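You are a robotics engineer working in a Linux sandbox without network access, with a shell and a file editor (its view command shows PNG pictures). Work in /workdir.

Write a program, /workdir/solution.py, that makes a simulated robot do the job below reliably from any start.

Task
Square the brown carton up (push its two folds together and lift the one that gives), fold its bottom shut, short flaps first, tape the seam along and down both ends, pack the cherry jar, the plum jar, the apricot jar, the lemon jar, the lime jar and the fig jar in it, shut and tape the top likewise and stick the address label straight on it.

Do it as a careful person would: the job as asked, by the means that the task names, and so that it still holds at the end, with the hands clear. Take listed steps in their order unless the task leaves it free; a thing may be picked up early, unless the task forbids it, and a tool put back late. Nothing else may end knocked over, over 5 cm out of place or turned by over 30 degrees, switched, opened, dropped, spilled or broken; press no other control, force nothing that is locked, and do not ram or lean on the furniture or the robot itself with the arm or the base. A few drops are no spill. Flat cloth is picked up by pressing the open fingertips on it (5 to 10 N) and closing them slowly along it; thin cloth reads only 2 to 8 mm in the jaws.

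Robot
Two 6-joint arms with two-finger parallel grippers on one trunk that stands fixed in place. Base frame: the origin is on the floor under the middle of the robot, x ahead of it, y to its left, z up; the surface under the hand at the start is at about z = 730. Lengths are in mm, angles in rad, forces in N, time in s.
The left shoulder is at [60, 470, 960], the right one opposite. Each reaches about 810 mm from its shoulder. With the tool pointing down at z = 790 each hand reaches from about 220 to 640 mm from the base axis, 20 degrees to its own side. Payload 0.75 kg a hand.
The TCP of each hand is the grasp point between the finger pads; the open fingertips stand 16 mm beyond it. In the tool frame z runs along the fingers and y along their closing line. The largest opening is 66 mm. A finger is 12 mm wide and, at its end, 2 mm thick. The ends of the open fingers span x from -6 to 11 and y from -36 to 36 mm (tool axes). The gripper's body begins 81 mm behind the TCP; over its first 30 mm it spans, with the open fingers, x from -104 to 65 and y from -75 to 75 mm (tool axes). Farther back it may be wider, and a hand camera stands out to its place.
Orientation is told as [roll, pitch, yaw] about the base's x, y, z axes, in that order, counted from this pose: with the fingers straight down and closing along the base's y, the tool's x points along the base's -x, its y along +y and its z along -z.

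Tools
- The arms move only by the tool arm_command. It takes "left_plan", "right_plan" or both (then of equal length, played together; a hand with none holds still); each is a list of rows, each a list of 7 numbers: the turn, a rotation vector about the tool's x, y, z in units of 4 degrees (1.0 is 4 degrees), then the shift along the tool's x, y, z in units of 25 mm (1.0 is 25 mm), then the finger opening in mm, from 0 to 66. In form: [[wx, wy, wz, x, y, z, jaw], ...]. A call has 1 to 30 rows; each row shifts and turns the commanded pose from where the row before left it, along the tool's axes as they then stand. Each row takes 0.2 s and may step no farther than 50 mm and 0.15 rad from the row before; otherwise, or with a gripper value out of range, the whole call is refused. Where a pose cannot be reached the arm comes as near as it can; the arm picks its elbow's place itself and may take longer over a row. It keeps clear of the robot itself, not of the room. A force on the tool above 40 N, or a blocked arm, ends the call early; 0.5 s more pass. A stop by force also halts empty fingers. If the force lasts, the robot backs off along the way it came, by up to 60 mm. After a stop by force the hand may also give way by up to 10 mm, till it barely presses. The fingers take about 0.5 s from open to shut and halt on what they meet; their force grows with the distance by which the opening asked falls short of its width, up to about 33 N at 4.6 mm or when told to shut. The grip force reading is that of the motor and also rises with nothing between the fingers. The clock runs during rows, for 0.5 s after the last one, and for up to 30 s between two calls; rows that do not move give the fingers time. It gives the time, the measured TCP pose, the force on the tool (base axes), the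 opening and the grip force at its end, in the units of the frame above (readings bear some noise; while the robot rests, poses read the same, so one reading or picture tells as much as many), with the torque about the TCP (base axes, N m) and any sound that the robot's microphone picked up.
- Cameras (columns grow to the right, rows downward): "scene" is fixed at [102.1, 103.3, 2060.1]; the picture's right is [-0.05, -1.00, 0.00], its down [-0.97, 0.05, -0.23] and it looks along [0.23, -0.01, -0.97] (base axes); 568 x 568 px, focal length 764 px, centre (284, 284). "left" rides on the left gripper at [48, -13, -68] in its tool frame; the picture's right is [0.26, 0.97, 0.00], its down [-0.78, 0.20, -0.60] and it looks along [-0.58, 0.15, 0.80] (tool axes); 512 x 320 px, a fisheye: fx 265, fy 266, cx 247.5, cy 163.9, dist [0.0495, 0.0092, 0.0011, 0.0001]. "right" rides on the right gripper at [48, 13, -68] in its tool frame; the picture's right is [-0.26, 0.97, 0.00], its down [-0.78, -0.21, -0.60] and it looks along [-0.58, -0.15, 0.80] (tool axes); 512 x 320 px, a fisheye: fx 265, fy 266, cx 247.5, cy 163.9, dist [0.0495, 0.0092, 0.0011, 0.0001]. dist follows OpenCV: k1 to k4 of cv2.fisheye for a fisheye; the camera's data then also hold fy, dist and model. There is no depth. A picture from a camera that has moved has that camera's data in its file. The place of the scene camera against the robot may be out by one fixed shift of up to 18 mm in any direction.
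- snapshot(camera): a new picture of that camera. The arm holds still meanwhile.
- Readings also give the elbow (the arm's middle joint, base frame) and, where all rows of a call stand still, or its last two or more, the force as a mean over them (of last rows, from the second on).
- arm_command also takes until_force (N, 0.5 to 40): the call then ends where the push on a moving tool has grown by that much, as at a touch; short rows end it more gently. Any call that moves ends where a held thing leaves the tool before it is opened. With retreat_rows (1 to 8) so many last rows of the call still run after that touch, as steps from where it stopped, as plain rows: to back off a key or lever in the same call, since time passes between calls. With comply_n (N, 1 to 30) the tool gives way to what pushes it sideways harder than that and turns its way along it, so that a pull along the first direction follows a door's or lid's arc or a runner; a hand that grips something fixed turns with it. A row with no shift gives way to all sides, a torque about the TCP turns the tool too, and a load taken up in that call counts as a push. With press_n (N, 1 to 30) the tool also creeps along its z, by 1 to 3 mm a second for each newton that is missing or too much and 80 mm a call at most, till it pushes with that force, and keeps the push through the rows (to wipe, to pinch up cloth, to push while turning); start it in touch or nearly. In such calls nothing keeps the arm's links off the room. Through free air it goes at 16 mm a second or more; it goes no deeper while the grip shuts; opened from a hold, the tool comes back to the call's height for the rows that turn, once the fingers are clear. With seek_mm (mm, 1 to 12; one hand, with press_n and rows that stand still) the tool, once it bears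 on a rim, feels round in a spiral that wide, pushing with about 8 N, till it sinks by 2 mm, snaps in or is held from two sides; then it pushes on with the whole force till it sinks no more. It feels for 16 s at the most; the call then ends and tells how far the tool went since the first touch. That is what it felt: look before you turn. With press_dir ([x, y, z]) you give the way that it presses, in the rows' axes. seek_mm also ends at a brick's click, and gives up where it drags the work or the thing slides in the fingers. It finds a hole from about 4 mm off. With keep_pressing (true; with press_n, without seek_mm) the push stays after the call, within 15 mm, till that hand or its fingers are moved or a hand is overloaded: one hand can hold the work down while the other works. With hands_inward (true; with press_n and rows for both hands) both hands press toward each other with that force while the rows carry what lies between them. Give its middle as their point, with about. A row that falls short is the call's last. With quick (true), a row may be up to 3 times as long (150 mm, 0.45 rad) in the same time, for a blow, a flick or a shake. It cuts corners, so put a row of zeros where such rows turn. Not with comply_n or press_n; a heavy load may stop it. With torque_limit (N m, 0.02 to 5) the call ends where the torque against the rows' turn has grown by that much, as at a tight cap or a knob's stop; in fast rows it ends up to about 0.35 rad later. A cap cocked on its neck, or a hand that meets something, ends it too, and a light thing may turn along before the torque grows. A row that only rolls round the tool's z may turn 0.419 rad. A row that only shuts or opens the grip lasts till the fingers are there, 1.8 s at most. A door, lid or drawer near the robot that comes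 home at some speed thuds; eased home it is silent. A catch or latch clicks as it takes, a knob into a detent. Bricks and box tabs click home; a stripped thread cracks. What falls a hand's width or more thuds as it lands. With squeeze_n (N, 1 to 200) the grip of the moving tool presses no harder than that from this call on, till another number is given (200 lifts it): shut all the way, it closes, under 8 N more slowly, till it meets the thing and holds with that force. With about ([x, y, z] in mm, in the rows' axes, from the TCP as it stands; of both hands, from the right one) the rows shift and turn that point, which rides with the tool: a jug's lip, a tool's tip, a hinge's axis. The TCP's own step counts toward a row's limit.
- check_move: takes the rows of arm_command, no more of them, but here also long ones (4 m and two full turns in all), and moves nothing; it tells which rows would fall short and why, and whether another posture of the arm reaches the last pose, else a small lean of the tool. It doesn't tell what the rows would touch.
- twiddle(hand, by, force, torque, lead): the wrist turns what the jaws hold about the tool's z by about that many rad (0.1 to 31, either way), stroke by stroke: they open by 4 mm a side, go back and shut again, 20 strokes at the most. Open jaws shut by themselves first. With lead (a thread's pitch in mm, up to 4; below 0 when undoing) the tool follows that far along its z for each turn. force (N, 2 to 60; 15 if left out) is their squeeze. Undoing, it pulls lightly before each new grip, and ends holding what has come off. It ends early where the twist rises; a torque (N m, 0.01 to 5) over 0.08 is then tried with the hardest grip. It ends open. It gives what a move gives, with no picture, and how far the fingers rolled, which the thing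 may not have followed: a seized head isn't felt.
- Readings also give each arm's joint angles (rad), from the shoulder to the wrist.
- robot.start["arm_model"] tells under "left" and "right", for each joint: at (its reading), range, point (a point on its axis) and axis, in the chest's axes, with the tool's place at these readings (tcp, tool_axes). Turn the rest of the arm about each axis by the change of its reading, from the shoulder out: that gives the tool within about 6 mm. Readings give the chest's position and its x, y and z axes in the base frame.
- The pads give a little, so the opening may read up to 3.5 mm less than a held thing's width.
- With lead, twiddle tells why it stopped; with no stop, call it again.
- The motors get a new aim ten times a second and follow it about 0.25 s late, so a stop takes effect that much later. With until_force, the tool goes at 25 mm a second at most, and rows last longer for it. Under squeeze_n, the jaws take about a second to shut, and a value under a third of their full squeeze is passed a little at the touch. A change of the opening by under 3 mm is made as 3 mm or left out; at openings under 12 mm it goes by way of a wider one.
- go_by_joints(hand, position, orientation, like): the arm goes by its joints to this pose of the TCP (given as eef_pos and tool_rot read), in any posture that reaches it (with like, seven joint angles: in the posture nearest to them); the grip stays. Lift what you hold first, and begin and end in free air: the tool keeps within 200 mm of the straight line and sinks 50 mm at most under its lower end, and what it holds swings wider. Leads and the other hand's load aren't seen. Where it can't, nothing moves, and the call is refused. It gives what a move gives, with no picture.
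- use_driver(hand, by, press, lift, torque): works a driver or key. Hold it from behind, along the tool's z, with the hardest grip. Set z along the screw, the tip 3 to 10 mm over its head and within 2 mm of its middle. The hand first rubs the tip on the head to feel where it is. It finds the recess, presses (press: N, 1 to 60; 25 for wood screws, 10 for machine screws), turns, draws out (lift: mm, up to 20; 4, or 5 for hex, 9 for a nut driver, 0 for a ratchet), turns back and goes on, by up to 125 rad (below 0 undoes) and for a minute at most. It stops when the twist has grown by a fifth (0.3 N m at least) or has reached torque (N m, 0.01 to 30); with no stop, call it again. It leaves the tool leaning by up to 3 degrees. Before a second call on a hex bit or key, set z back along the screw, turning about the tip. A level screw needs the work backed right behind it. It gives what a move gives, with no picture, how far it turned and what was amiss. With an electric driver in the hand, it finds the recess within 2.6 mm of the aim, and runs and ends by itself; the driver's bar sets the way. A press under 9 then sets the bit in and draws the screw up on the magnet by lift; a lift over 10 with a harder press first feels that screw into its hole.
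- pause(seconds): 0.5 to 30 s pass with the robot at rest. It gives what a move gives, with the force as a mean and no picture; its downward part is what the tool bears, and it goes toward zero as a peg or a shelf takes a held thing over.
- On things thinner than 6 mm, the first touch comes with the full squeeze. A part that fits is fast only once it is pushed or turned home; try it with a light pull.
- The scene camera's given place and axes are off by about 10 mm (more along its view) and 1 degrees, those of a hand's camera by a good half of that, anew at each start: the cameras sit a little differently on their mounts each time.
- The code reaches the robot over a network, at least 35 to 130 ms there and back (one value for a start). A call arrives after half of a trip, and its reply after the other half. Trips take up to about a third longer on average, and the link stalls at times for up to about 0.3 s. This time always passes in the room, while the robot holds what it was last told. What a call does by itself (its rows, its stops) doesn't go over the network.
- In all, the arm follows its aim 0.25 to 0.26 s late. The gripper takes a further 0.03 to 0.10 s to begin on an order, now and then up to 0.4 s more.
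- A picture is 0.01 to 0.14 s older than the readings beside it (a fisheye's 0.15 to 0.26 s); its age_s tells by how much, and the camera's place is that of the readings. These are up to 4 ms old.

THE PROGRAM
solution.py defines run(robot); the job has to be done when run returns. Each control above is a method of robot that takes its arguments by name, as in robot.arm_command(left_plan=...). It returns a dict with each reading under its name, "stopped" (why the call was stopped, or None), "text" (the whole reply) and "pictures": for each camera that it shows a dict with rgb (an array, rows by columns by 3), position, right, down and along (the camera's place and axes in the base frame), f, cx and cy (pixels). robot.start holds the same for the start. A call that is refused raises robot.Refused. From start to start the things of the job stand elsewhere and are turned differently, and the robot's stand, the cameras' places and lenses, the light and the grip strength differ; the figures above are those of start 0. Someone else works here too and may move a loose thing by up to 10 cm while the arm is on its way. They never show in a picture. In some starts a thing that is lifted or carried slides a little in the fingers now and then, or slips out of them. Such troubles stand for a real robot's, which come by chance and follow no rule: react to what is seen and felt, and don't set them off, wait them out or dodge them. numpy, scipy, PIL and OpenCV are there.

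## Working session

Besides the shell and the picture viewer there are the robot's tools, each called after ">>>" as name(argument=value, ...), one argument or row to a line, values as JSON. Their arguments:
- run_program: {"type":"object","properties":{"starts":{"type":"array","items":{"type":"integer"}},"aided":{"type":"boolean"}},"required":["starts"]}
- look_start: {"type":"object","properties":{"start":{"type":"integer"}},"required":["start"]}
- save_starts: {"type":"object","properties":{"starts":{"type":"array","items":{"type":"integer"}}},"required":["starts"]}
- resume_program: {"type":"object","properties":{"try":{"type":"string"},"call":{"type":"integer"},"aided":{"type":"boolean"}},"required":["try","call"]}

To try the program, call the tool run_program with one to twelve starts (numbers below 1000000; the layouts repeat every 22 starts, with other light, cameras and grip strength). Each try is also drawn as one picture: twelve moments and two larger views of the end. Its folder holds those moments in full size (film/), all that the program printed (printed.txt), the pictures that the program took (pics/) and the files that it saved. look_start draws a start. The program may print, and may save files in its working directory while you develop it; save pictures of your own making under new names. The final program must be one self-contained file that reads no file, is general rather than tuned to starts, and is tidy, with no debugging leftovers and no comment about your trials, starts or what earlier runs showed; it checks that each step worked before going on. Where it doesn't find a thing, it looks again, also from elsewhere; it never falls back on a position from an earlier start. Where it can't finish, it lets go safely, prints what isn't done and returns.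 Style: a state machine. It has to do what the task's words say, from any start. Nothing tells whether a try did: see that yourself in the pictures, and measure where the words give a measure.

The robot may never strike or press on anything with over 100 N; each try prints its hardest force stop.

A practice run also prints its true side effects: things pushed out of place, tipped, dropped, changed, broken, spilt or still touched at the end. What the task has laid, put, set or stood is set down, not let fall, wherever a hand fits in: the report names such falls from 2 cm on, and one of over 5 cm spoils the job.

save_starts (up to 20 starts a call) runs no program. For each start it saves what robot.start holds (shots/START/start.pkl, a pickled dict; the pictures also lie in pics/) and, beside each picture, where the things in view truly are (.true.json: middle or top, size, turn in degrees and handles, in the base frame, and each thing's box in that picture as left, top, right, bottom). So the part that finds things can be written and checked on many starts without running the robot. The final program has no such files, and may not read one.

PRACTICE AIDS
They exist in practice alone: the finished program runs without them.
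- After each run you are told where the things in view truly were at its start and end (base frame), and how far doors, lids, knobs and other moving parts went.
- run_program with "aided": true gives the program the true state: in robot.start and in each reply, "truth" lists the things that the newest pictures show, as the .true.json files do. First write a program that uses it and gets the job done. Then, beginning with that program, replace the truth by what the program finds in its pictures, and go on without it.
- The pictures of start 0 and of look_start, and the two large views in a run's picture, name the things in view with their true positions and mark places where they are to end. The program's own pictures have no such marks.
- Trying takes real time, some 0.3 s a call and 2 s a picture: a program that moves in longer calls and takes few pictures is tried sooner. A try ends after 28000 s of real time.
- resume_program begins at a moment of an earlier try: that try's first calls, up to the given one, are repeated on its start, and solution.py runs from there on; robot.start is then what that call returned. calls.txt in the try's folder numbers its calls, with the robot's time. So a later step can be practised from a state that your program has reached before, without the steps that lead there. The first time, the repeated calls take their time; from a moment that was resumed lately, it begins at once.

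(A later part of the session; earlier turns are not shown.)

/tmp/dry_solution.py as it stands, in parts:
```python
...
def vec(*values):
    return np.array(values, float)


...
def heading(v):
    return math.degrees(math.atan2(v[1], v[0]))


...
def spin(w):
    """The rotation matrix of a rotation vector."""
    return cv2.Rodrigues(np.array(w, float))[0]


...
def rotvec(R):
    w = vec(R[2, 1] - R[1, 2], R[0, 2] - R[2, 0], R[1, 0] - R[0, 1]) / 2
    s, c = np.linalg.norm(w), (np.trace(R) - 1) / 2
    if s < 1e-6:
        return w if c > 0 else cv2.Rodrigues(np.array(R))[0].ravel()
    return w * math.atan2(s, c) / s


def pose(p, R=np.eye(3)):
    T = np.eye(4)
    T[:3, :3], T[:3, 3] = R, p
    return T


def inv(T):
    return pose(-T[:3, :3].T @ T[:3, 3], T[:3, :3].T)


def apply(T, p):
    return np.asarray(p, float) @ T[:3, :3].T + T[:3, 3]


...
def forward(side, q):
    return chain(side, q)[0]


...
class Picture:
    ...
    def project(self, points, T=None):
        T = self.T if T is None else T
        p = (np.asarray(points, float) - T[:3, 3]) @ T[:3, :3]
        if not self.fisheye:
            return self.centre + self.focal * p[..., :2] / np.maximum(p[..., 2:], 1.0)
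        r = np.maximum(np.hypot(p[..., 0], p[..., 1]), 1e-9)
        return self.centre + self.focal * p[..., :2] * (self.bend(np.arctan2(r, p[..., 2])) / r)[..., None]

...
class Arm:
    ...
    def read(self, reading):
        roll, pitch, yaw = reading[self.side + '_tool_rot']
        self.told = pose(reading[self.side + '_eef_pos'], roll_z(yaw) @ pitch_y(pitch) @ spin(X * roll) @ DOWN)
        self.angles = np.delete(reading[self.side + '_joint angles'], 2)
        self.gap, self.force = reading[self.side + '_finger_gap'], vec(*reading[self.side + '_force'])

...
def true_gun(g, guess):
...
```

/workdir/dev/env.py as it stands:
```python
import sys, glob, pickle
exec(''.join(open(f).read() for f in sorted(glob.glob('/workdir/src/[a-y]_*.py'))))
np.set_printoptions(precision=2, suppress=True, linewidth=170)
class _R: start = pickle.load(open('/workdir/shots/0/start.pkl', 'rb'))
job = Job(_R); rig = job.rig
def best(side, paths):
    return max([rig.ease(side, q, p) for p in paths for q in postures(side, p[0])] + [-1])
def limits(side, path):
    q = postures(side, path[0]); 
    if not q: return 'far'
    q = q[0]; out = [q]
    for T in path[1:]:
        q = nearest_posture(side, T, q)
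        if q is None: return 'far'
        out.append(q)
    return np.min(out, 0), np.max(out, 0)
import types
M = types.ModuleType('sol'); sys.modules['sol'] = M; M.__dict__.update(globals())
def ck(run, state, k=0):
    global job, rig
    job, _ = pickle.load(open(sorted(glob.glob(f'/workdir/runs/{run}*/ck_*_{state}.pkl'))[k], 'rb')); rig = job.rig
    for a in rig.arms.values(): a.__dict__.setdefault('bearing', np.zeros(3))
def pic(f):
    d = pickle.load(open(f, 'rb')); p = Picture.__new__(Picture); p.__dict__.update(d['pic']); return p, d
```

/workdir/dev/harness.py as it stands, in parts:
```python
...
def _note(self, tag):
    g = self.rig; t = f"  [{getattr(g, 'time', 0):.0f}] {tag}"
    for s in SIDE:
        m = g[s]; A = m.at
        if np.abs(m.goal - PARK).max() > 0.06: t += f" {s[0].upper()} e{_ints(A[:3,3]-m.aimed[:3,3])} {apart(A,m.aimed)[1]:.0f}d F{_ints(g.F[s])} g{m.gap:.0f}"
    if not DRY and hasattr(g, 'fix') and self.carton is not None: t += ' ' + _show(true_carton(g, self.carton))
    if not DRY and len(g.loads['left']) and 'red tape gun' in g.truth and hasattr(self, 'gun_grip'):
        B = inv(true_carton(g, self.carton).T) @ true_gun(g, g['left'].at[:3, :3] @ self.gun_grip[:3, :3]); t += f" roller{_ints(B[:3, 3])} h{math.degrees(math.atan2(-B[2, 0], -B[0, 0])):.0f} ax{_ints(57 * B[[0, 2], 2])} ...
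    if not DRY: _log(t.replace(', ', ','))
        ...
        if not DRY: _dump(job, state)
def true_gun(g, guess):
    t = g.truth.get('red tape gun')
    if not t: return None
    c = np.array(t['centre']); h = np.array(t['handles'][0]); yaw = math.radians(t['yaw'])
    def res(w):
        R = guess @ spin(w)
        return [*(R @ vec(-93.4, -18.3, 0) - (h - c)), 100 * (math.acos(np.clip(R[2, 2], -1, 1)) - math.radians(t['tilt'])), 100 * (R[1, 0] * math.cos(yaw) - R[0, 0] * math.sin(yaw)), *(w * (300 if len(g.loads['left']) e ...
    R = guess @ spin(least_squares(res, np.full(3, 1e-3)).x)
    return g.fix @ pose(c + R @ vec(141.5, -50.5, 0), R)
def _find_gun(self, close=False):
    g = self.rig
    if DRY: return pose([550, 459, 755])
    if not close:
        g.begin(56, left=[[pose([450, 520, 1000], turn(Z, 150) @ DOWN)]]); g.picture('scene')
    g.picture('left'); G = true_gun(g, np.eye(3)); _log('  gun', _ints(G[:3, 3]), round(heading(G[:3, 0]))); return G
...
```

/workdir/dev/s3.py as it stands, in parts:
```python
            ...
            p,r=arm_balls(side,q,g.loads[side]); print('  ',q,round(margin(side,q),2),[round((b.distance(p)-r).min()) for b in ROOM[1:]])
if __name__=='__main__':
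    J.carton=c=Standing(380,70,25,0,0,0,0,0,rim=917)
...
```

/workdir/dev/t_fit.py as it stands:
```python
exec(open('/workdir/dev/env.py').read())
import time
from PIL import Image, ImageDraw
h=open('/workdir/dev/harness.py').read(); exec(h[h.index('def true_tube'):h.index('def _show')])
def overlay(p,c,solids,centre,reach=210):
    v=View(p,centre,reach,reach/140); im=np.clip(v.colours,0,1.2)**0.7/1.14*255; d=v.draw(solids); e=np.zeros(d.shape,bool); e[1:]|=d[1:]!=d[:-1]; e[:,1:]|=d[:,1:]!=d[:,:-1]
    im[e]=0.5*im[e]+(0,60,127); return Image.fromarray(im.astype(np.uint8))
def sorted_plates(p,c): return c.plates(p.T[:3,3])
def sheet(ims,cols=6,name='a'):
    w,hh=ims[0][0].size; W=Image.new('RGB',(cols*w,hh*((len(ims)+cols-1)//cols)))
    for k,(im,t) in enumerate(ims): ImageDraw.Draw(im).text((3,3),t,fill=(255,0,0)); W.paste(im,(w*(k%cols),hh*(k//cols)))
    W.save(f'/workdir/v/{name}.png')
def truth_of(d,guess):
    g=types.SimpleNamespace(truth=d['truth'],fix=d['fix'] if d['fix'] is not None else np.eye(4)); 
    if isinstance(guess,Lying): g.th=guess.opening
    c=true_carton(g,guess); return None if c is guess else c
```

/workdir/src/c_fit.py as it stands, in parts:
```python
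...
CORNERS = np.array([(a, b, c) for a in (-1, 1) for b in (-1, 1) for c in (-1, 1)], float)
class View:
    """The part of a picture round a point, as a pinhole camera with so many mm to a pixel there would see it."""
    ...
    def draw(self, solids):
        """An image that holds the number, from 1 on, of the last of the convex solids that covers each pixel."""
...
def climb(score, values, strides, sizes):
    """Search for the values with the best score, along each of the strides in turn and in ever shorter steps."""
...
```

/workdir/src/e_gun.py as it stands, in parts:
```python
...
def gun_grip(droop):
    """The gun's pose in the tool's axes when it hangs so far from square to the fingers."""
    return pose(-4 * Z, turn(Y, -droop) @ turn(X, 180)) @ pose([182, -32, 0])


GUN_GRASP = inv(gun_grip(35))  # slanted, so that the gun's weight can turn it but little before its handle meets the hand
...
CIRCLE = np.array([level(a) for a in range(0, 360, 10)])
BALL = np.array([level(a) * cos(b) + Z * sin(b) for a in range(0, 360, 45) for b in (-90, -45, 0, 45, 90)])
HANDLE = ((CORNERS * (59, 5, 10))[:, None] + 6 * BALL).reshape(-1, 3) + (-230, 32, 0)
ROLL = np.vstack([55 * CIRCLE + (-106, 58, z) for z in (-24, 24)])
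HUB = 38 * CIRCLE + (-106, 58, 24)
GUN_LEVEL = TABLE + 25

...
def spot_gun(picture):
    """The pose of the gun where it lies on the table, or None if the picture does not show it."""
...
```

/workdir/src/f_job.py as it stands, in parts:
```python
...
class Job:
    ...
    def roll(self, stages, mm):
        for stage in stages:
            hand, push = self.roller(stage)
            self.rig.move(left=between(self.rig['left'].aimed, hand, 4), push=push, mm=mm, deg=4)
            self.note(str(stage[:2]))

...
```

View /workdir/v/a.png

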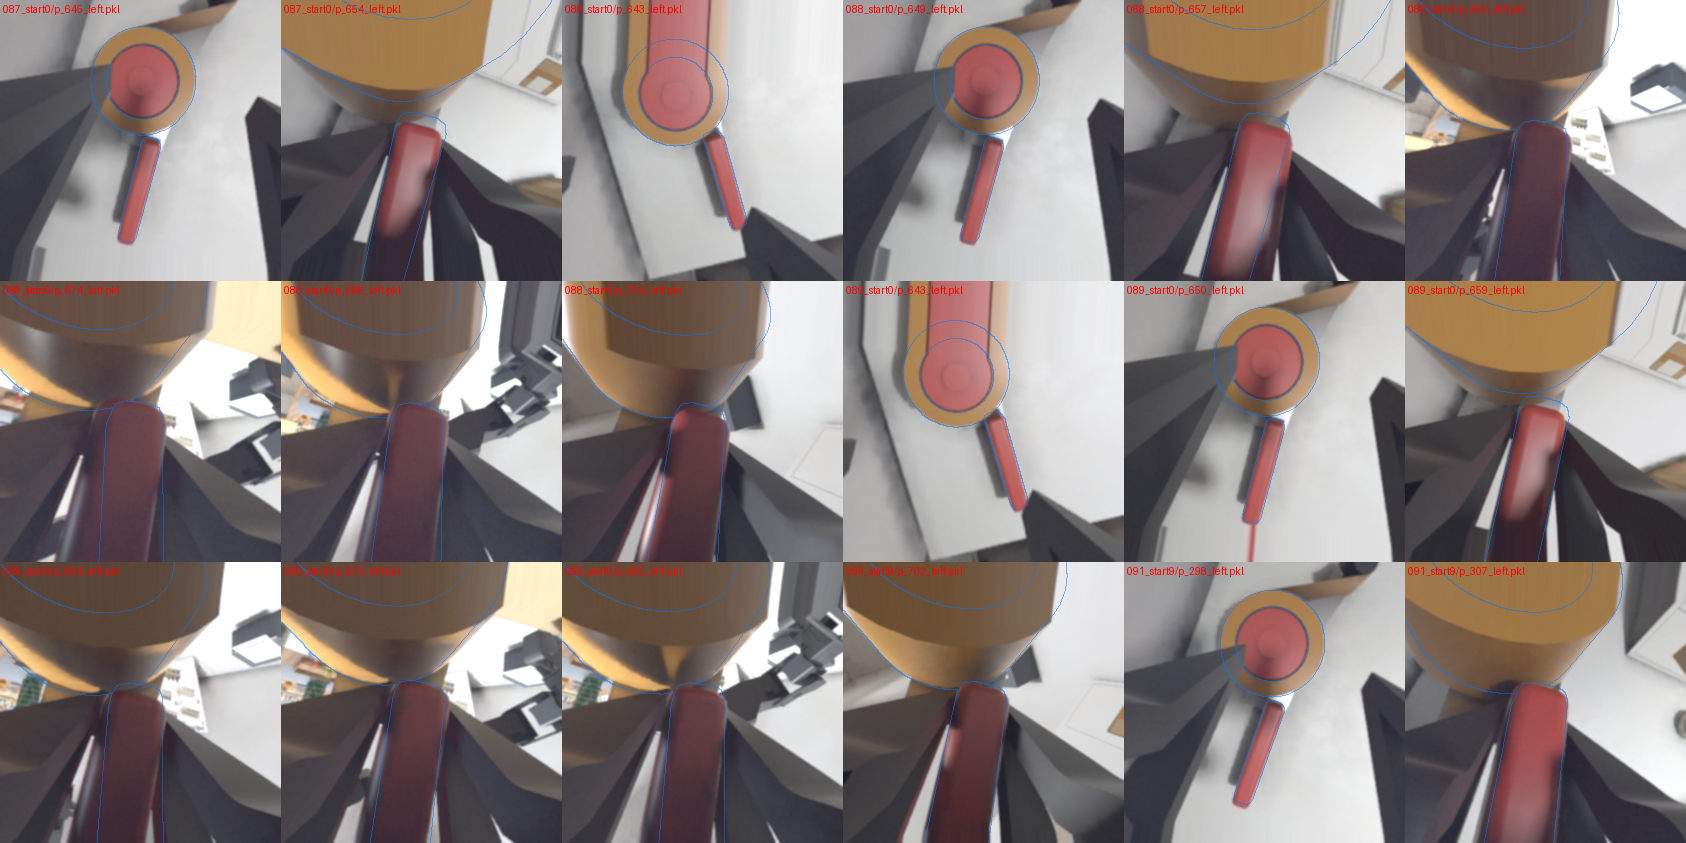

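```bash
cd /workdir; sed -i 's/GUN_LEVEL = TABLE + 25/GUN_LEVEL = TABLE + 29/' src/e_gun.py; grep -v '#' runs/089_start0/printed.txt | cut -c1-220 | sed -n '/^fetch_gun/,$p' | head -90; grep pinched runs/091_start9/printed.txt | cut -c1-120
```

```text
fetch_gun @638
  gun [576, 462, 759] 5
  gun [576, 462, 759] 5
  [1144] pinched L e[2,1,2] 0d F[-3,0,2] g22 S[360,41,34,0,87,53,87,51] t[-0.0,0.0,843.04]
  grip [142, 36, 112] [-1, -5, 1]
aim_gun @659
  grip [136, 36, 110] [-1, -6, 1]
  [1161] aimed L e[-1,0,2] 0d F[0,-2,-7] g22 S[360,40,33,0,87,53,87,51] t[0.0,0.0,842.92] roller[-160,-2,47] h96 ax[0,-1]
hold_shut @664
  [1170] held L e[-1,0,7] 1d F[0,-3,-6] g22 R e[1,-1,-5] 0d F[2,3,27] g30 S[361,40,33,0,90,90,90,88] t[-0.0,0.01,843.1] roller[-163,-1,51] h95 ax[0,-1]
tape @668
  [1170] look S[361,40,33,0,90,90,90,88] t[-0.0,0.01,843.1]
   [-160,40,95] -> [-157,-1,46] h95 ax[0,0] rigid[-158,-2,47] g21.6
   [-129,-55,95] -> [-128,-2,-48] h94 ax[0,-1] rigid[-128,-2,-47] g21.6
  grip [138, 36, 111] [-1, -5, 1]
   [-129,-55,95] -> [-126,-2,-48] h95 ax[0,-1] rigid[-126,-2,-49] g21.6
   [-120,-55,95] -> [-119,-1,-56] h96 ax[0,0] rigid[-114,1,-55] g22.0 rip
   [-120,-30,95] -> [-119,-1,-35] h95 ax[0,0] rigid[-112,1,-33] g22.0 rip
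   [-120,0,95] -> [-119,-2,-3] h95 ax[0,0] rigid[-111,1,-1] g22.0 rip
   [-126,14,95] -> [-132,0,9] h92 ax[0,0] rigid[-123,2,10] g22.0
   [-116,30,92] -> [-123,-4,27] h90 ax[0,-1] rigid[-115,0,28] g22.0
   [-95,24,92] -> [-100,-1,19] h90 ax[0,0] rigid[-93,2,20] g22.0
  grip [137, 28, 113] [1, -6, -1]
   [-95,24,92] -> [-94,0,26] h93 ax[0,0] rigid[-96,1,26] g22.0
   [-95,14,92] -> [-91,-2,15] h93 ax[0,0] rigid[-93,-1,14] g22.0
   [-93,14,92] -> [-90,-1,12] h93 ax[0,0] rigid[-94,1,11] g22.0 rip
   [-70,14,92] -> [-67,-1,12] h93 ax[0,0] rigid[-74,0,10] g21.6 rip
   [-10,14,86] -> [-4,1,11] h88 ax[0,0] rigid[-9,2,10] g22.0 rip,rip
   [50,14,83] -> [57,1,11] h85 ax[0,0] rigid[51,2,10] g22.0 rip,rip
   [102,14,80] -> [122,4,1] h84 ax[0,1] rigid[110,8,1] g22.0 rip
   [112,24,76] -> [127,-1,24] h79 ax[0,-1] rigid[117,3,23] g21.6
   [128,20,62] -> [144,0,15] h66 ax[-1,0] rigid[134,2,17] g21.6
   [132,4,46] -> [148,0,-5] h50 ax[-1,0] rigid[137,4,0] g21.6
   [128,0,36] -> [144,0,-13] h41 ax[-1,1] rigid[133,3,-6] g21.6
  grip [132, 38, 115] [-1, -7, 1]
   [128,0,36] -> [134,4,-6] h37 ax[0,1] rigid[134,2,-6] g21.6
   [120,0,36] -> [113,0,5] h33 ax[0,0] rigid[111,-2,7] g22.0
   [120,-35,36] -> [114,-2,4] h30 ax[0,0] rigid[114,-13,2] g22.0
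   [120,-60,36] -> [113,-1,5] h22 ax[0,1] rigid[124,-17,-14] g22.8
   [120,-58,56] -> [114,-1,5] h48 ax[0,0] rigid[120,-21,-2] g22.0
   [145,-45,54] -> [144,18,-40] h53 ax[3,5] rigid[143,1,-43] g21.6 snap,rip,snap
   [145,70,54] -> [144,19,67] h52 ax[4,5] rigid[143,1,63] g21.6
  [1237] look S[361,39,33,0,90,90,90,90] t[-0.0,0.0,842.93]
return_gun @713
  [1252] down L e[0,1,1] 1d F[-4,0,2] g22 S[361,40,34,0,90,90,90,90] t[-0.0,0.0,843.04] roller[418,243,-87] h179 ax[1,57]
  [1262] look S[361,40,33,0,90,90,90,90] t[-0.0,0.0,842.95]
view 35
view 35
fetch_label @734
  [1300] pinched R e[3,2,9] 1d F[-10,-8,8] g0 S[360,39,33,0,90,90,90,90] t[-0.0,0.0,842.97]
  [1303] peeling R e[-1,-1,-1] 1d F[5,1,-4] g0 S[360,39,33,0,90,90,90,90] t[-0.0,0.0,842.97]
  [1307] peeled R e[0,0,-1] 0d F[1,0,-3] g0 S[360,39,33,0,90,90,90,90] t[-0.0,0.0,842.97]
lay_label @754
  [1314] laid R e[1,0,3] 0d F[1,-1,6] g0 S[360,39,33,0,90,90,90,90] t[-0.0,0.0,842.97]
  [1324] pressed L e[19,12,0] 2d F[12,0,12] g40 R e[1,-1,3] 1d F[-1,-5,6] g0 S[360,39,34,0,90,90,90,90] t[0.0,0.0,842.96]
  [1328] let go L e[9,5,0] 1d F[6,-1,6] g40 R e[1,1,1] 1d F[3,3,-4] g14 S[360,39,34,0,90,90,90,90] t[0.0,0.0,842.96]
  [1344] look S[316,9,31,0,90,90,90,90] t[0.0,0.0,842.97]
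```

```bash
cd /workdir; cat > /tmp/t5.py <<'EOF'
exec(open('/workdir/dev/t_fit.py').read())
exec(h[h.index('def true_gun'):h.index('def _find_gun')])
W=Image.new('RGB',(4*400,3*320))
for k,f in enumerate(['089_start0/p_659','089_start0/p_664','089_start0/p_685','089_start0/p_702']):
    p,d=pic(f'/workdir/runs/{f}_left.pkl'); g=types.SimpleNamespace(truth=d['truth'],fix=d['fix'],loads={'left':[1]})
    A=forward('left',d['q']['left']); T=true_gun(g,A[:3,:3]@inv(GUN_GRASP)[:3,:3])
    c=cv2.GaussianBlur(p.rgb.astype(np.float32),(0,0),0.8); r,gg,b=np.moveaxis(c,-1,0)
    im=Image.fromarray((255*(c/255)**0.5).astype(np.uint8)); D=ImageDraw.Draw(im)
    for x,y in p.project(apply(T,np.vstack([ROLL,HANDLE[::3]]))): D.point((x,y),fill=(0,255,255))
    W.paste(im.crop((40,0,440,320)),(400*k,0))
    W.paste(Image.fromarray(np.clip(128+300*(r-gg)/(r+gg+8),0,255).astype(np.uint8)).crop((40,0,440,320)),(400*k,320))
    W.paste(Image.fromarray(np.clip(128+300*(gg-b)/(b+gg+8),0,255).astype(np.uint8)).crop((40,0,440,320)),(400*k,640))
W.save('/workdir/v/a.png')
EOF
timeout 500 python3 /tmp/t5.py
```

```text
(no output)
```

View /workdir/v/a.png

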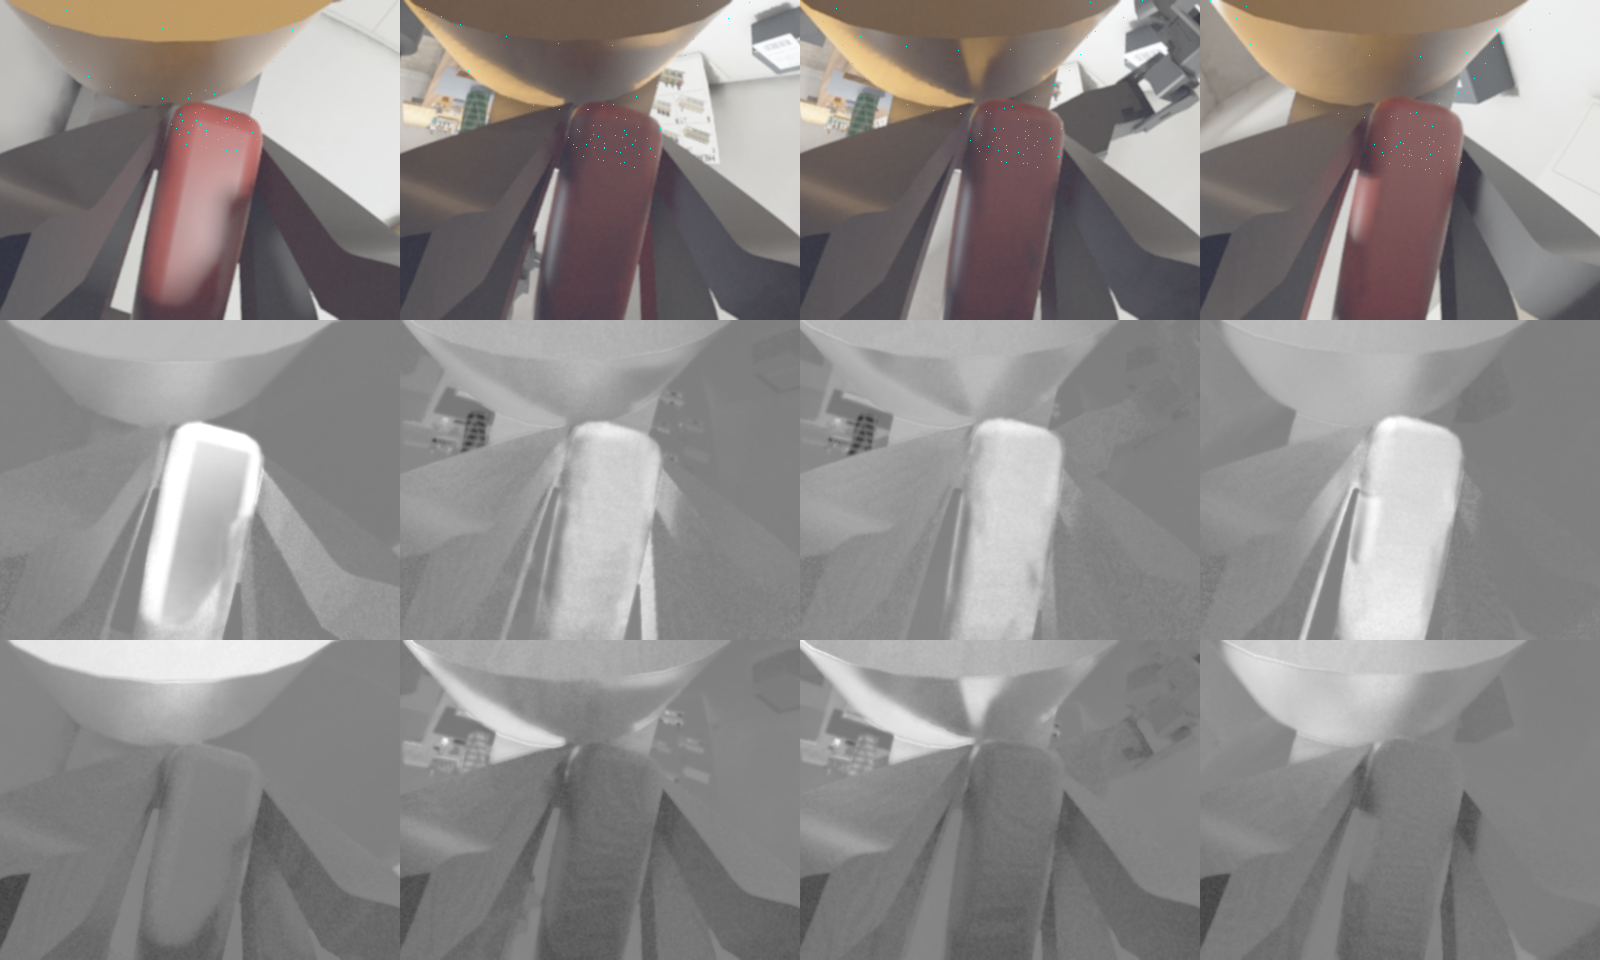

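```bash
cd /workdir; cat > /tmp/t6.py <<'EOF'
exec(open('/workdir/dev/t_fit.py').read())
exec(h[h.index('def true_gun'):h.index('def _find_gun')])
def outline(view, points, spacing=5):
    """Points along the outline of a convex solid, and the outward direction at each of them in the view."""
    pixels = view.project(points)
    hull = cv2.convexHull(pixels.astype(np.float32), returnPoints=False).ravel()
    along, outward = [], []
    for a, b in zip(hull, np.roll(hull, -1)):
        length = np.linalg.norm(pixels[b] - pixels[a])
        n = min(int(length / spacing + 0.7), 80)
        along += [points[a] + (points[b] - points[a]) * (k + 0.5) / n for k in range(n)]
        outward += [(pixels[b] - pixels[a])[::-1] * (1, -1) / length] * n
    return np.array(along), np.array(outward)
def vproject(self, points):
    p = (points - self.origin) @ self.R
    return self.half + self.focal * p[..., :2] / np.maximum(p[..., 2:], 5)
View.project=vproject
def solids(K):
    R,hw,zc,cx,cy,r,hx,hh=K
    top=R*CIRCLE+(cx,cy,zc+hw)
    return np.vstack([top,top-2*hw*Z]),top,((CORNERS*(65-r,11-r,hh-r))[:,None]+r*BALL).reshape(-1,3)+(hx-65,32,0)
K0=vec(55,24,0,-106,58,6,-165,16)
def edges(view,T,S,reach,images):
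    out=[]; cover=view.draw([apply(T,S[2])])
    for k,(solid,image) in enumerate(zip(S,images)):
        points,outward=outline(view,apply(T,solid)); offsets=np.linspace(-reach,reach,4*int(reach)+1)
        px=(view.project(points)[:,None]+outward[:,None]*offsets[:,None]).astype(np.float32)
        samp=lambda im:cv2.remap(im,px[...,0],px[...,1],cv2.INTER_LINEAR)
        ok=samp(view.shown.astype(np.uint8)).all(1)
        if k<2: ok&=~samp(cover).any(1)
        slope=np.linalg.norm(np.gradient(samp(image).reshape(*px.shape[:2],-1),axis=1),axis=-1)
        slope=cv2.GaussianBlur(slope,(5,3),1.0)*np.exp(-0.5*(offsets/reach)**2)
        miss=offsets[slope.argmax(1)]; w=ok*np.minimum(slope.max(1)/0.01,1)
        out.append((points[ok],outward[ok],miss[ok],w[ok]))
    return [np.concatenate(x) for x in zip(*out)]
def images_of(view):
    c=view.colours; r,g,b=np.moveaxis(c,-1,0); red=(r-g)/(r+g+0.03); col=np.dstack([np.sqrt(c),view.warmth]).astype(np.float32)
    return col,col,np.minimum(red,0.3).astype(np.float32)
def trace_gun(view,guess,S):
    T=guess; images=images_of(view); x=np.zeros(6); G=pose(GUN_GRASP[:3,3]); doubt=vec(6,2,5,1,8,3)
    place=lambda x:guess@G@pose(x[:3]*doubt[:3],spin(np.radians(x[3:]*doubt[3:])))@inv(G)
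    for reach in (20,12,8,5,4,3):
        T=place(x); P,N,m,w0=edges(view,T,S,reach,images); L=apply(inv(T),P); base=view.project(P)
        J=np.column_stack([((view.project(apply(place(x+0.01*e),L))-base)*N).sum(1)/0.01 for e in np.eye(6)])
        d=np.zeros(6)
        for it in range(12):
            s=max(reach/4*0.8**it,1); w=w0/(1+((m-J@d)/s)**2)**2/s**2/10
            d=np.linalg.solve(J.T*w@J+np.eye(6),J.T*w@m-x)
        x=x+d
    r=m-J@d
    return place(x),np.sum(w0*(np.abs(r)<1.5))/len(r),np.sum(w0/(1+r*r))
D=[]
for f in sorted(glob.glob('/workdir/runs/0[5-9]*/p_*_left.pkl')):
    if f[14:17] in('063','064','066','067','068'): continue
    p,d=pic(f)
    if d['state'] not in('fetch_gun','aim_gun','tape') or not d['truth'] or 'red tape gun' not in d['truth'] or d['truth']['red tape gun']['centre'][2]<800: continue
    g=types.SimpleNamespace(truth=d['truth'],fix=d['fix'],loads={'left':[1]}); A=forward('left',d['q']['left']); T=true_gun(g,A[:3,:3]@inv(GUN_GRASP)[:3,:3])
    G0=A@gun_grip(40 if f[14:17]>'07' else 8); D.append((f[14:30],p,View(p,apply(G0,[-175,32,16]),75,0.4),G0,T,A))
ints=lambda v:np.round(v,1).tolist()
def report(K):
    ims=[]; S=solids(K)
    for n,p,v,G0,T,A in D:
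        t0=time.process_time(); G,sh,_=trace_gun(v,G0,S); E=inv(T)@G
        print(n,f'{sh:.2f}','roller err',ints(E[:3,3]),ints(np.degrees(rotvec(E[:3,:3]))),'grip',ints((inv(A)@G)[:3,3]),'true',ints((inv(A)@T)[:3,3]),f'{time.process_time()-t0:.1f}s')
        ims.append((overlay(p,None,[apply(G,s) for s in S],apply(G0,[-175,32,16]),75),n))
    sheet(ims[-18:],6)
if __name__=='__main__': report(K0)
EOF
timeout 500 python3 /tmp/t6.py
```

```text
056_start0/p_159 0.94 roller err [-1.0, 5.9, -4.3] [0.3, 1.2, 1.8] grip [182.3, 29.8, 21.9] true [183.7, 35.7, 17.8] 0.1s
058_start0/p_171 0.95 roller err [-1.3, 5.5, -4.2] [0.3, 1.3, 1.7] grip [182.3, 29.8, 17.0] true [183.9, 35.3, 12.9] 0.1s
059_start0/p_179 0.96 roller err [2.9, 6.5, -4.6] [0.3, 1.2, 1.8] grip [182.0, 30.0, 17.9] true [179.5, 36.5, 12.9] 0.1s
062_start0/p_190 0.48 roller err [-2.9, 4.4, 28.7] [0.3, -10.6, 2.1] grip [182.1, 31.3, 15.5] true [176.3, 35.9, 43.8] 0.1s
084_start0/p_654 0.94 roller err [-0.6, 6.4, -2.7] [-0.2, 0.3, 1.7] grip [138.4, 29.7, 114.9] true [140.5, 36.2, 113.2] 0.0s
085_start0/p_661 0.86 roller err [1.6, 8.1, -3.7] [-0.0, 0.5, 1.9] grip [136.9, 29.9, 116.2] true [137.9, 38.0, 112.2] 0.0s
085_start0/p_668 0.88 roller err [2.0, 5.9, -3.9] [0.0, 0.3, 1.5] grip [136.7, 29.8, 116.6] true [137.7, 35.7, 112.4] 0.0s
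087_start0/p_654 0.91 roller err [-0.6, 7.0, -5.4] [-0.1, 0.8, 2.2] grip [140.8, 29.1, 110.9] true [144.5, 36.1, 106.9] 0.0s
088_start0/p_657 0.91 roller err [0.2, 5.3, -2.3] [-0.2, -0.0, 1.7] grip [138.5, 29.9, 116.9] true [139.8, 35.2, 115.0] 0.0s
088_start0/p_662 0.90 roller err [2.8, 4.8, -2.8] [0.1, 0.6, 1.2] grip [137.8, 29.6, 117.1] true [137.5, 34.3, 113.1] 0.0s
088_start0/p_674 0.93 roller err [3.0, 7.1, -1.9] [0.1, 0.2, 1.6] grip [137.3, 29.9, 117.6] true [136.2, 36.9, 114.0] 0.0s
088_start0/p_686 0.96 roller err [2.6, 6.3, -1.2] [0.2, 0.2, 1.4] grip [136.9, 26.3, 119.9] true [135.8, 32.6, 117.2] 0.0s
088_start0/p_704 0.93 roller err [4.0, 9.1, -1.7] [-0.0, 0.4, 1.7] grip [135.5, 30.2, 120.9] true [133.5, 39.2, 116.7] 0.0s
089_start0/p_659 0.93 roller err [-0.5, 5.8, -3.8] [-0.0, 0.5, 1.8] grip [138.1, 28.9, 114.9] true [140.8, 34.7, 112.3] 0.0s
089_start0/p_664 0.93 roller err [2.8, 7.1, -1.7] [0.1, 0.1, 2.0] grip [138.0, 29.3, 113.7] true [136.8, 36.3, 110.5] 0.0s
089_start0/p_673 0.96 roller err [1.7, 6.4, -3.0] [0.2, 0.5, 1.5] grip [137.9, 29.6, 113.8] true [138.4, 35.9, 110.3] 0.0s
089_start0/p_685 0.95 roller err [3.4, 5.8, -1.9] [0.6, 0.4, 1.4] grip [137.8, 22.5, 116.7] true [136.5, 28.4, 113.0] 0.0s
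089_start0/p_702 0.96 roller err [5.1, 8.7, -1.4] [0.2, 0.4, 1.9] grip [135.1, 29.0, 118.8] true [132.2, 37.6, 114.3] 0.0s
091_start9/p_307 0.61 roller err [-2.9, 2.9, 27.5] [-0.1, -9.1, 1.5] grip [135.3, 30.4, 118.8] true [115.5, 33.3, 138.1] 0.0s
```

View /workdir/v/a.png

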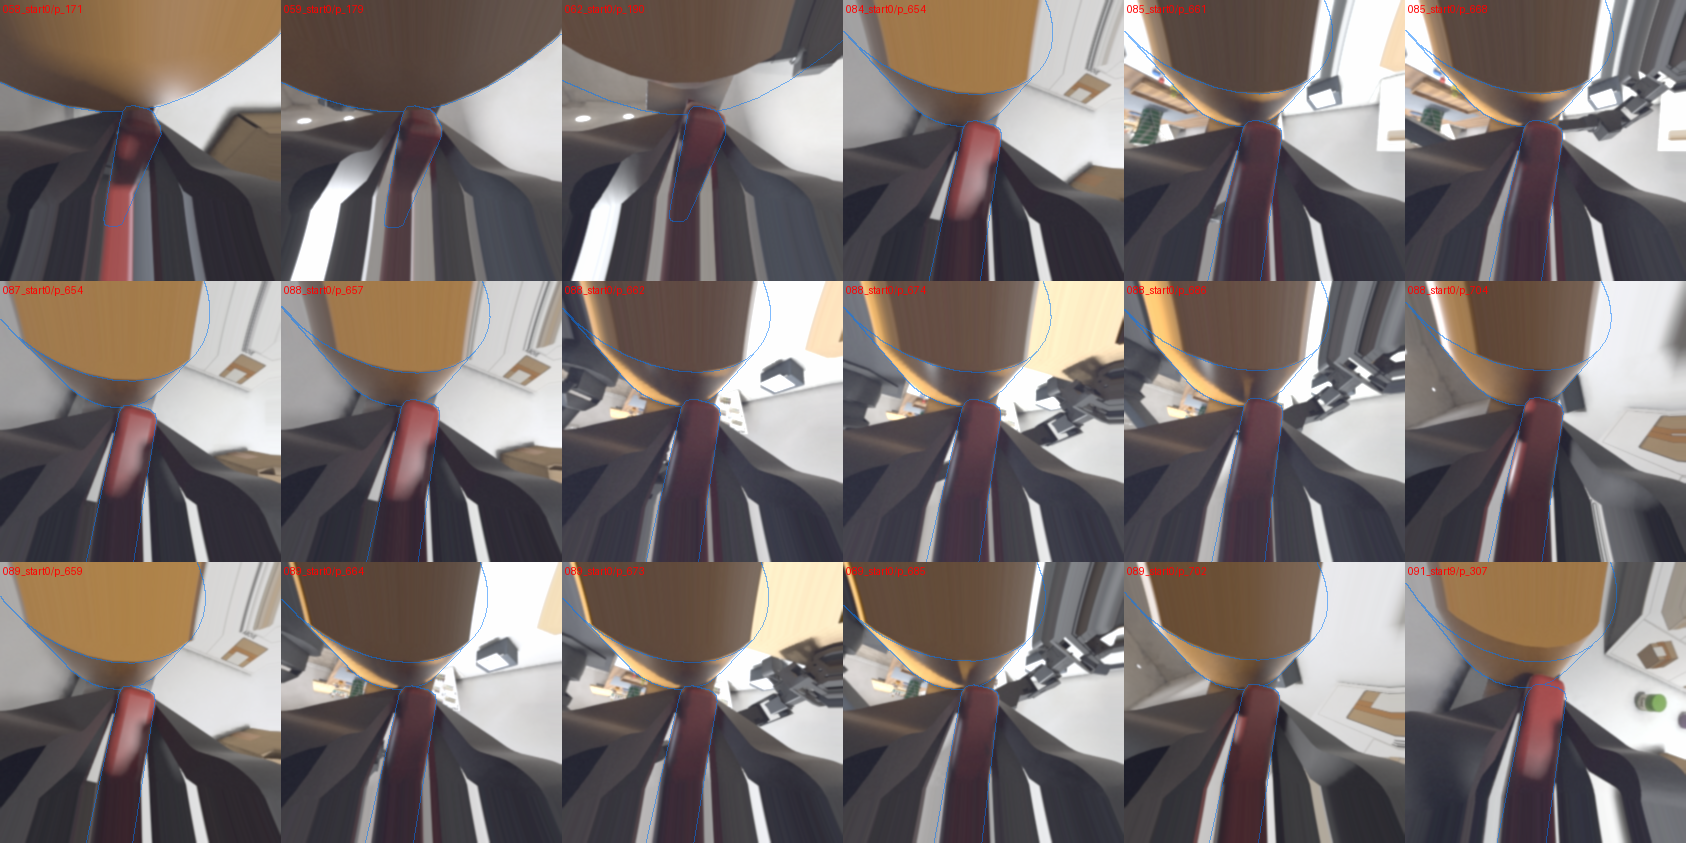

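```bash
cd /workdir; cat > /tmp/t7.py <<'EOF'
exec(open('/workdir/dev/t_fit.py').read())
exec(h[h.index('def true_gun'):h.index('def _find_gun')])
W=Image.new('RGB',(1500,900))
for k,f in enumerate(['089_start0/p_650','091_start9/p_298']):
    p,d=pic(f'/workdir/runs/{f}_left.pkl'); G=spot_gun(p); g=types.SimpleNamespace(truth=d['truth'],fix=d['fix'],loads={'left':[]}); T=true_gun(g,np.eye(3)); print(d['truth']['red tape gun'],d['fix'][:2,3],G[:3,3],heading(G[:3,0]),T[:3,3],heading(T[:3,0]))
    im=Image.fromarray(p.rgb).point(lambda v:255*(v/255)**0.7).resize((512*5,320*5),Image.BICUBIC); D=ImageDraw.Draw(im)
    for M,col in ((G,(0,255,255)),(T,(0,255,0))):
        for s in (55*CIRCLE+(-106,58,24),12*CIRCLE+(0,0,24),12*CIRCLE+(0,0,-24),np.array([[-165,21,13],[-165,43,13],[-295,43,13],[-295,21,13]])):
            px=(p.project(apply(M,s))+0.5)*5; D.line([tuple(x) for x in px]+[tuple(px[0])],fill=col)
    W.paste(im.crop((650,0,1850,1600)).resize((675,900),Image.LANCZOS),(750*k,0))
W.save('/workdir/v/a.png')
EOF
timeout 500 python3 /tmp/t7.py
```

```text
{'name': 'red tape gun', 'centre': [429.0, 497.0, 759.0], 'size': [307.0, 125.0, 58.0], 'yaw': 5.0, 'tilt': 0, 'foot_top_z': [730.0, 788.0], 'handles': [[337.0, 471.0, 759.0]]} [1.4  3.62] [571.26 469.23 759.  ] 6.5 [575.66 462.28 759.  ] 4.8546953949096725
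{'name': 'red tape gun', 'centre': [476.0, 495.0, 759.0], 'size': [307.0, 125.0, 58.0], 'yaw': 3.0, 'tilt': 0, 'foot_top_z': [730.0, 788.0], 'handles': [[384.0, 473.0, 759.0]]} [ 2.17 -1.47] [623.68 453.5  759.  ] 3.25 [621.89 449.75 759.  ] 2.6981718665807617
```

View /workdir/v/a.png

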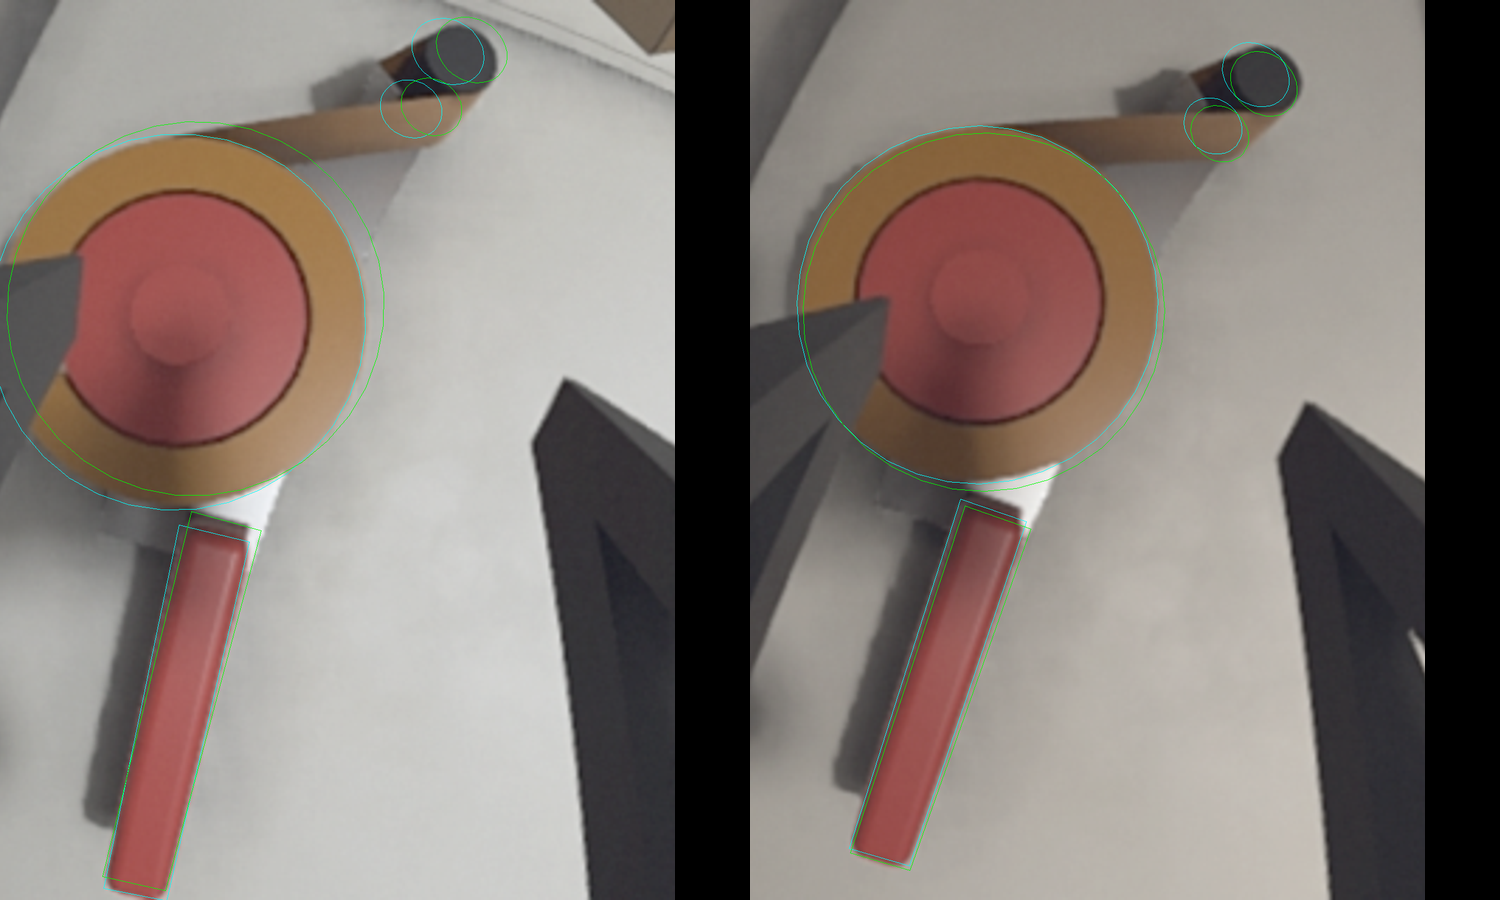

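```bash
cd /workdir; cat > /tmp/t8.py <<'EOF'
__name__='x'; exec(open('/tmp/t6.py').read())
S=solids(K0); D2=[]
for n,p,v,G0,T,A in D:
    G=max((trace_gun(v,A@gun_grip(a),S) for a in range(0,57,7)),key=lambda r:r[2])[0]; D2.append((n,p,v,G,T,A))
D[:]=D2; sub=[D[i] for i in (0,3,4,7,9,12,16,18)]
def total(K): S=solids(K); return sum(trace_gun(v,G,S)[2] for n,p,v,G,T,A in sub)
print(total(K0)); K=climb(total,K0,np.eye(8)[[0,1,2,3,4,5,7]],(1,0.5,0.5)); print(K,total(K)); report(K)
EOF
timeout 550 python3 /tmp/t8.py
```

```text
1064.8271177694655
[  55.    23.5    0.  -106.5   60.     7.  -165.    16. ] 1138.5183639380668
056_start0/p_159 0.95 roller err [-1.8, 1.7, -4.8] [0.4, 1.6, 0.7] grip [181.4, 34.0, 22.3] true [183.7, 35.7, 17.8] 0.1s
058_start0/p_171 0.94 roller err [-1.7, 1.6, -3.1] [0.4, 1.1, 0.7] grip [181.9, 33.7, 15.8] true [183.9, 35.3, 12.9] 0.1s
059_start0/p_179 0.94 roller err [2.3, 2.4, -4.5] [0.3, 1.4, 0.7] grip [181.3, 34.2, 17.7] true [179.5, 36.5, 12.9] 0.1s
062_start0/p_190 0.91 roller err [3.5, 2.1, -1.1] [0.2, 0.0, 0.7] grip [179.3, 34.0, 45.9] true [176.3, 35.9, 43.8] 0.1s
084_start0/p_654 0.92 roller err [-0.8, 3.1, -5.1] [-0.1, 1.0, 0.7] grip [136.6, 33.0, 116.6] true [140.5, 36.2, 113.2] 0.0s
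085_start0/p_661 0.88 roller err [1.3, 4.6, -5.4] [-0.0, 1.1, 0.9] grip [135.4, 33.4, 117.2] true [137.9, 38.0, 112.2] 0.0s
085_start0/p_668 0.91 roller err [1.6, 2.3, -5.6] [0.1, 1.0, 0.5] grip [135.1, 33.5, 117.6] true [137.7, 35.7, 112.4] 0.0s
087_start0/p_654 0.93 roller err [-1.1, 3.2, -6.5] [-0.1, 1.2, 1.1] grip [139.6, 32.8, 111.3] true [144.5, 36.1, 106.9] 0.0s
088_start0/p_657 0.90 roller err [0.1, 2.1, -4.9] [-0.2, 0.7, 0.8] grip [136.6, 33.0, 118.7] true [139.8, 35.2, 115.0] 0.0s
088_start0/p_662 0.89 roller err [2.3, 1.0, -4.4] [0.1, 1.2, 0.1] grip [136.3, 33.4, 117.9] true [137.5, 34.3, 113.1] 0.0s
088_start0/p_674 0.96 roller err [2.7, 3.5, -3.2] [0.1, 0.7, 0.6] grip [136.1, 33.5, 118.3] true [136.2, 36.9, 114.0] 0.0s
088_start0/p_686 0.98 roller err [2.4, 3.1, -3.7] [0.3, 1.0, 0.5] grip [135.1, 29.5, 121.6] true [135.8, 32.6, 117.2] 0.0s
088_start0/p_704 0.90 roller err [3.3, 5.0, -2.9] [-0.0, 0.9, 0.6] grip [134.1, 34.3, 121.2] true [133.5, 39.2, 116.7] 0.0s
089_start0/p_659 0.94 roller err [-1.1, 1.9, -4.8] [-0.0, 0.8, 0.7] grip [137.0, 32.7, 115.2] true [140.8, 34.7, 112.3] 0.0s
089_start0/p_664 0.96 roller err [2.3, 3.1, -2.7] [0.2, 0.5, 0.9] grip [136.8, 33.3, 114.1] true [136.8, 36.3, 110.5] 0.0s
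089_start0/p_673 0.97 roller err [1.2, 2.4, -4.1] [0.3, 0.9, 0.3] grip [136.7, 33.5, 114.3] true [138.4, 35.9, 110.3] 0.0s
089_start0/p_685 0.96 roller err [3.0, 2.2, -3.2] [0.8, 0.8, 0.4] grip [136.7, 26.1, 117.4] true [136.5, 28.4, 113.0] 0.0s
089_start0/p_702 0.97 roller err [4.5, 4.7, -2.1] [0.4, 0.7, 0.7] grip [134.2, 33.0, 118.9] true [132.2, 37.6, 114.3] 0.0s
091_start9/p_307 0.95 roller err [4.4, -0.4, -5.3] [-0.3, 1.8, 0.4] grip [114.0, 33.8, 144.8] true [115.5, 33.3, 138.1] 0.0s
```

```bash
cd /workdir; cat dev/scan.py; grep -v '#' runs/091_start9/printed.txt | tail -8 | cut -c1-250
```

```text
exec(open('/workdir/dev/env.py').read())
class Done(Exception): pass
def scan(fn, carton):
    """eases of all begin() calls in fn"""
    log = []
    def begin(jaw=None, **choices):
        out = []
        for side, paths in choices.items():
            e = [(rig.ease(side, q, p), k, j) for k, p in enumerate(paths) for j, q in enumerate(postures(side, p[0]))] or [(-1, 0, 0)]
            v, k, j = max(e, key=lambda t: t[0] - 0.05 * t[2]); log.append(f'{side[0]}{v:.2f}' + ('f' if j else '')); out.append(paths[k])
        return out
    rig.begin = begin
    for n in ('move', 'grip', 'park', 'settle'): setattr(rig, n, lambda *a, **k: None)
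    job.look = job.note = job.feel_gun = lambda *a, **k: None
    job.carton = carton
    job.expect = lambda c: None
    fn(); return ' '.join(log)
def tape_ease(carton, droops=(37, 43)):
    job.carton = carton; out = []
    for d in droops:
        job.gun_grip = gun_grip(d); rig.loads['left'] = gun_load(job.gun_grip); path = [job.roller(s)[0] for part in ROLLER_WAY.values() for s in part]
        out.append(max([rig.ease('left', q, path) for q in postures('left', path[0])] + [-1]))
    rig.loads['left'] = ()
    return ' '.join(f'{v:.2f}' for v in out)
def why(side, q, path):
    w = {}
    for A, B in zip(path[:1] + path, path):
        for T in between(A, B, steps(A, B, 40, 8)):
            last, q = q, nearest_posture(side, T, q)
            if q is None: return 'far'
            points, radii = arm_balls(side, q, rig.loads[side])
            d = {f'q{i}': min(q[i] - RANGE[i, 0], RANGE[i, 1] - q[i]) for i in range(6)}
            d['elbow'] = (60 + math.sin(q[0]) * math.sin(q[1] + ELBOW_BEND) * UPPER_ARM) / 100 if side == 'left' and q[0] > 0 else 1
            d['bend'] = 2 * wrist_bend(last, q)[0] - 0.1
            for k, b in zip(('stand', 'leaflet'), ROOM[1:]): d[k] = 0.1 + np.min(b.distance(points) - radii) / 100
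            for k, v in d.items(): w[k] = min(w.get(k, 9), v)
    return ' '.join(f'{k}={v:.2f}' for k, v in w.items() if v < 0.3)
press_long @260
  [441] look S[343,48,28,0,87,50,87,50] t[0.0,-0.0,917.0]
fetch_gun @284
  gun [622, 450, 759] 3
  gun [622, 450, 759] 3
  grip [117, 33, 138] [0, -17, 0]
aim_gun @307
TROUBLE the left hand has no way to work at [ 164.  -56. 1135.] [1609, 866, 807]
```

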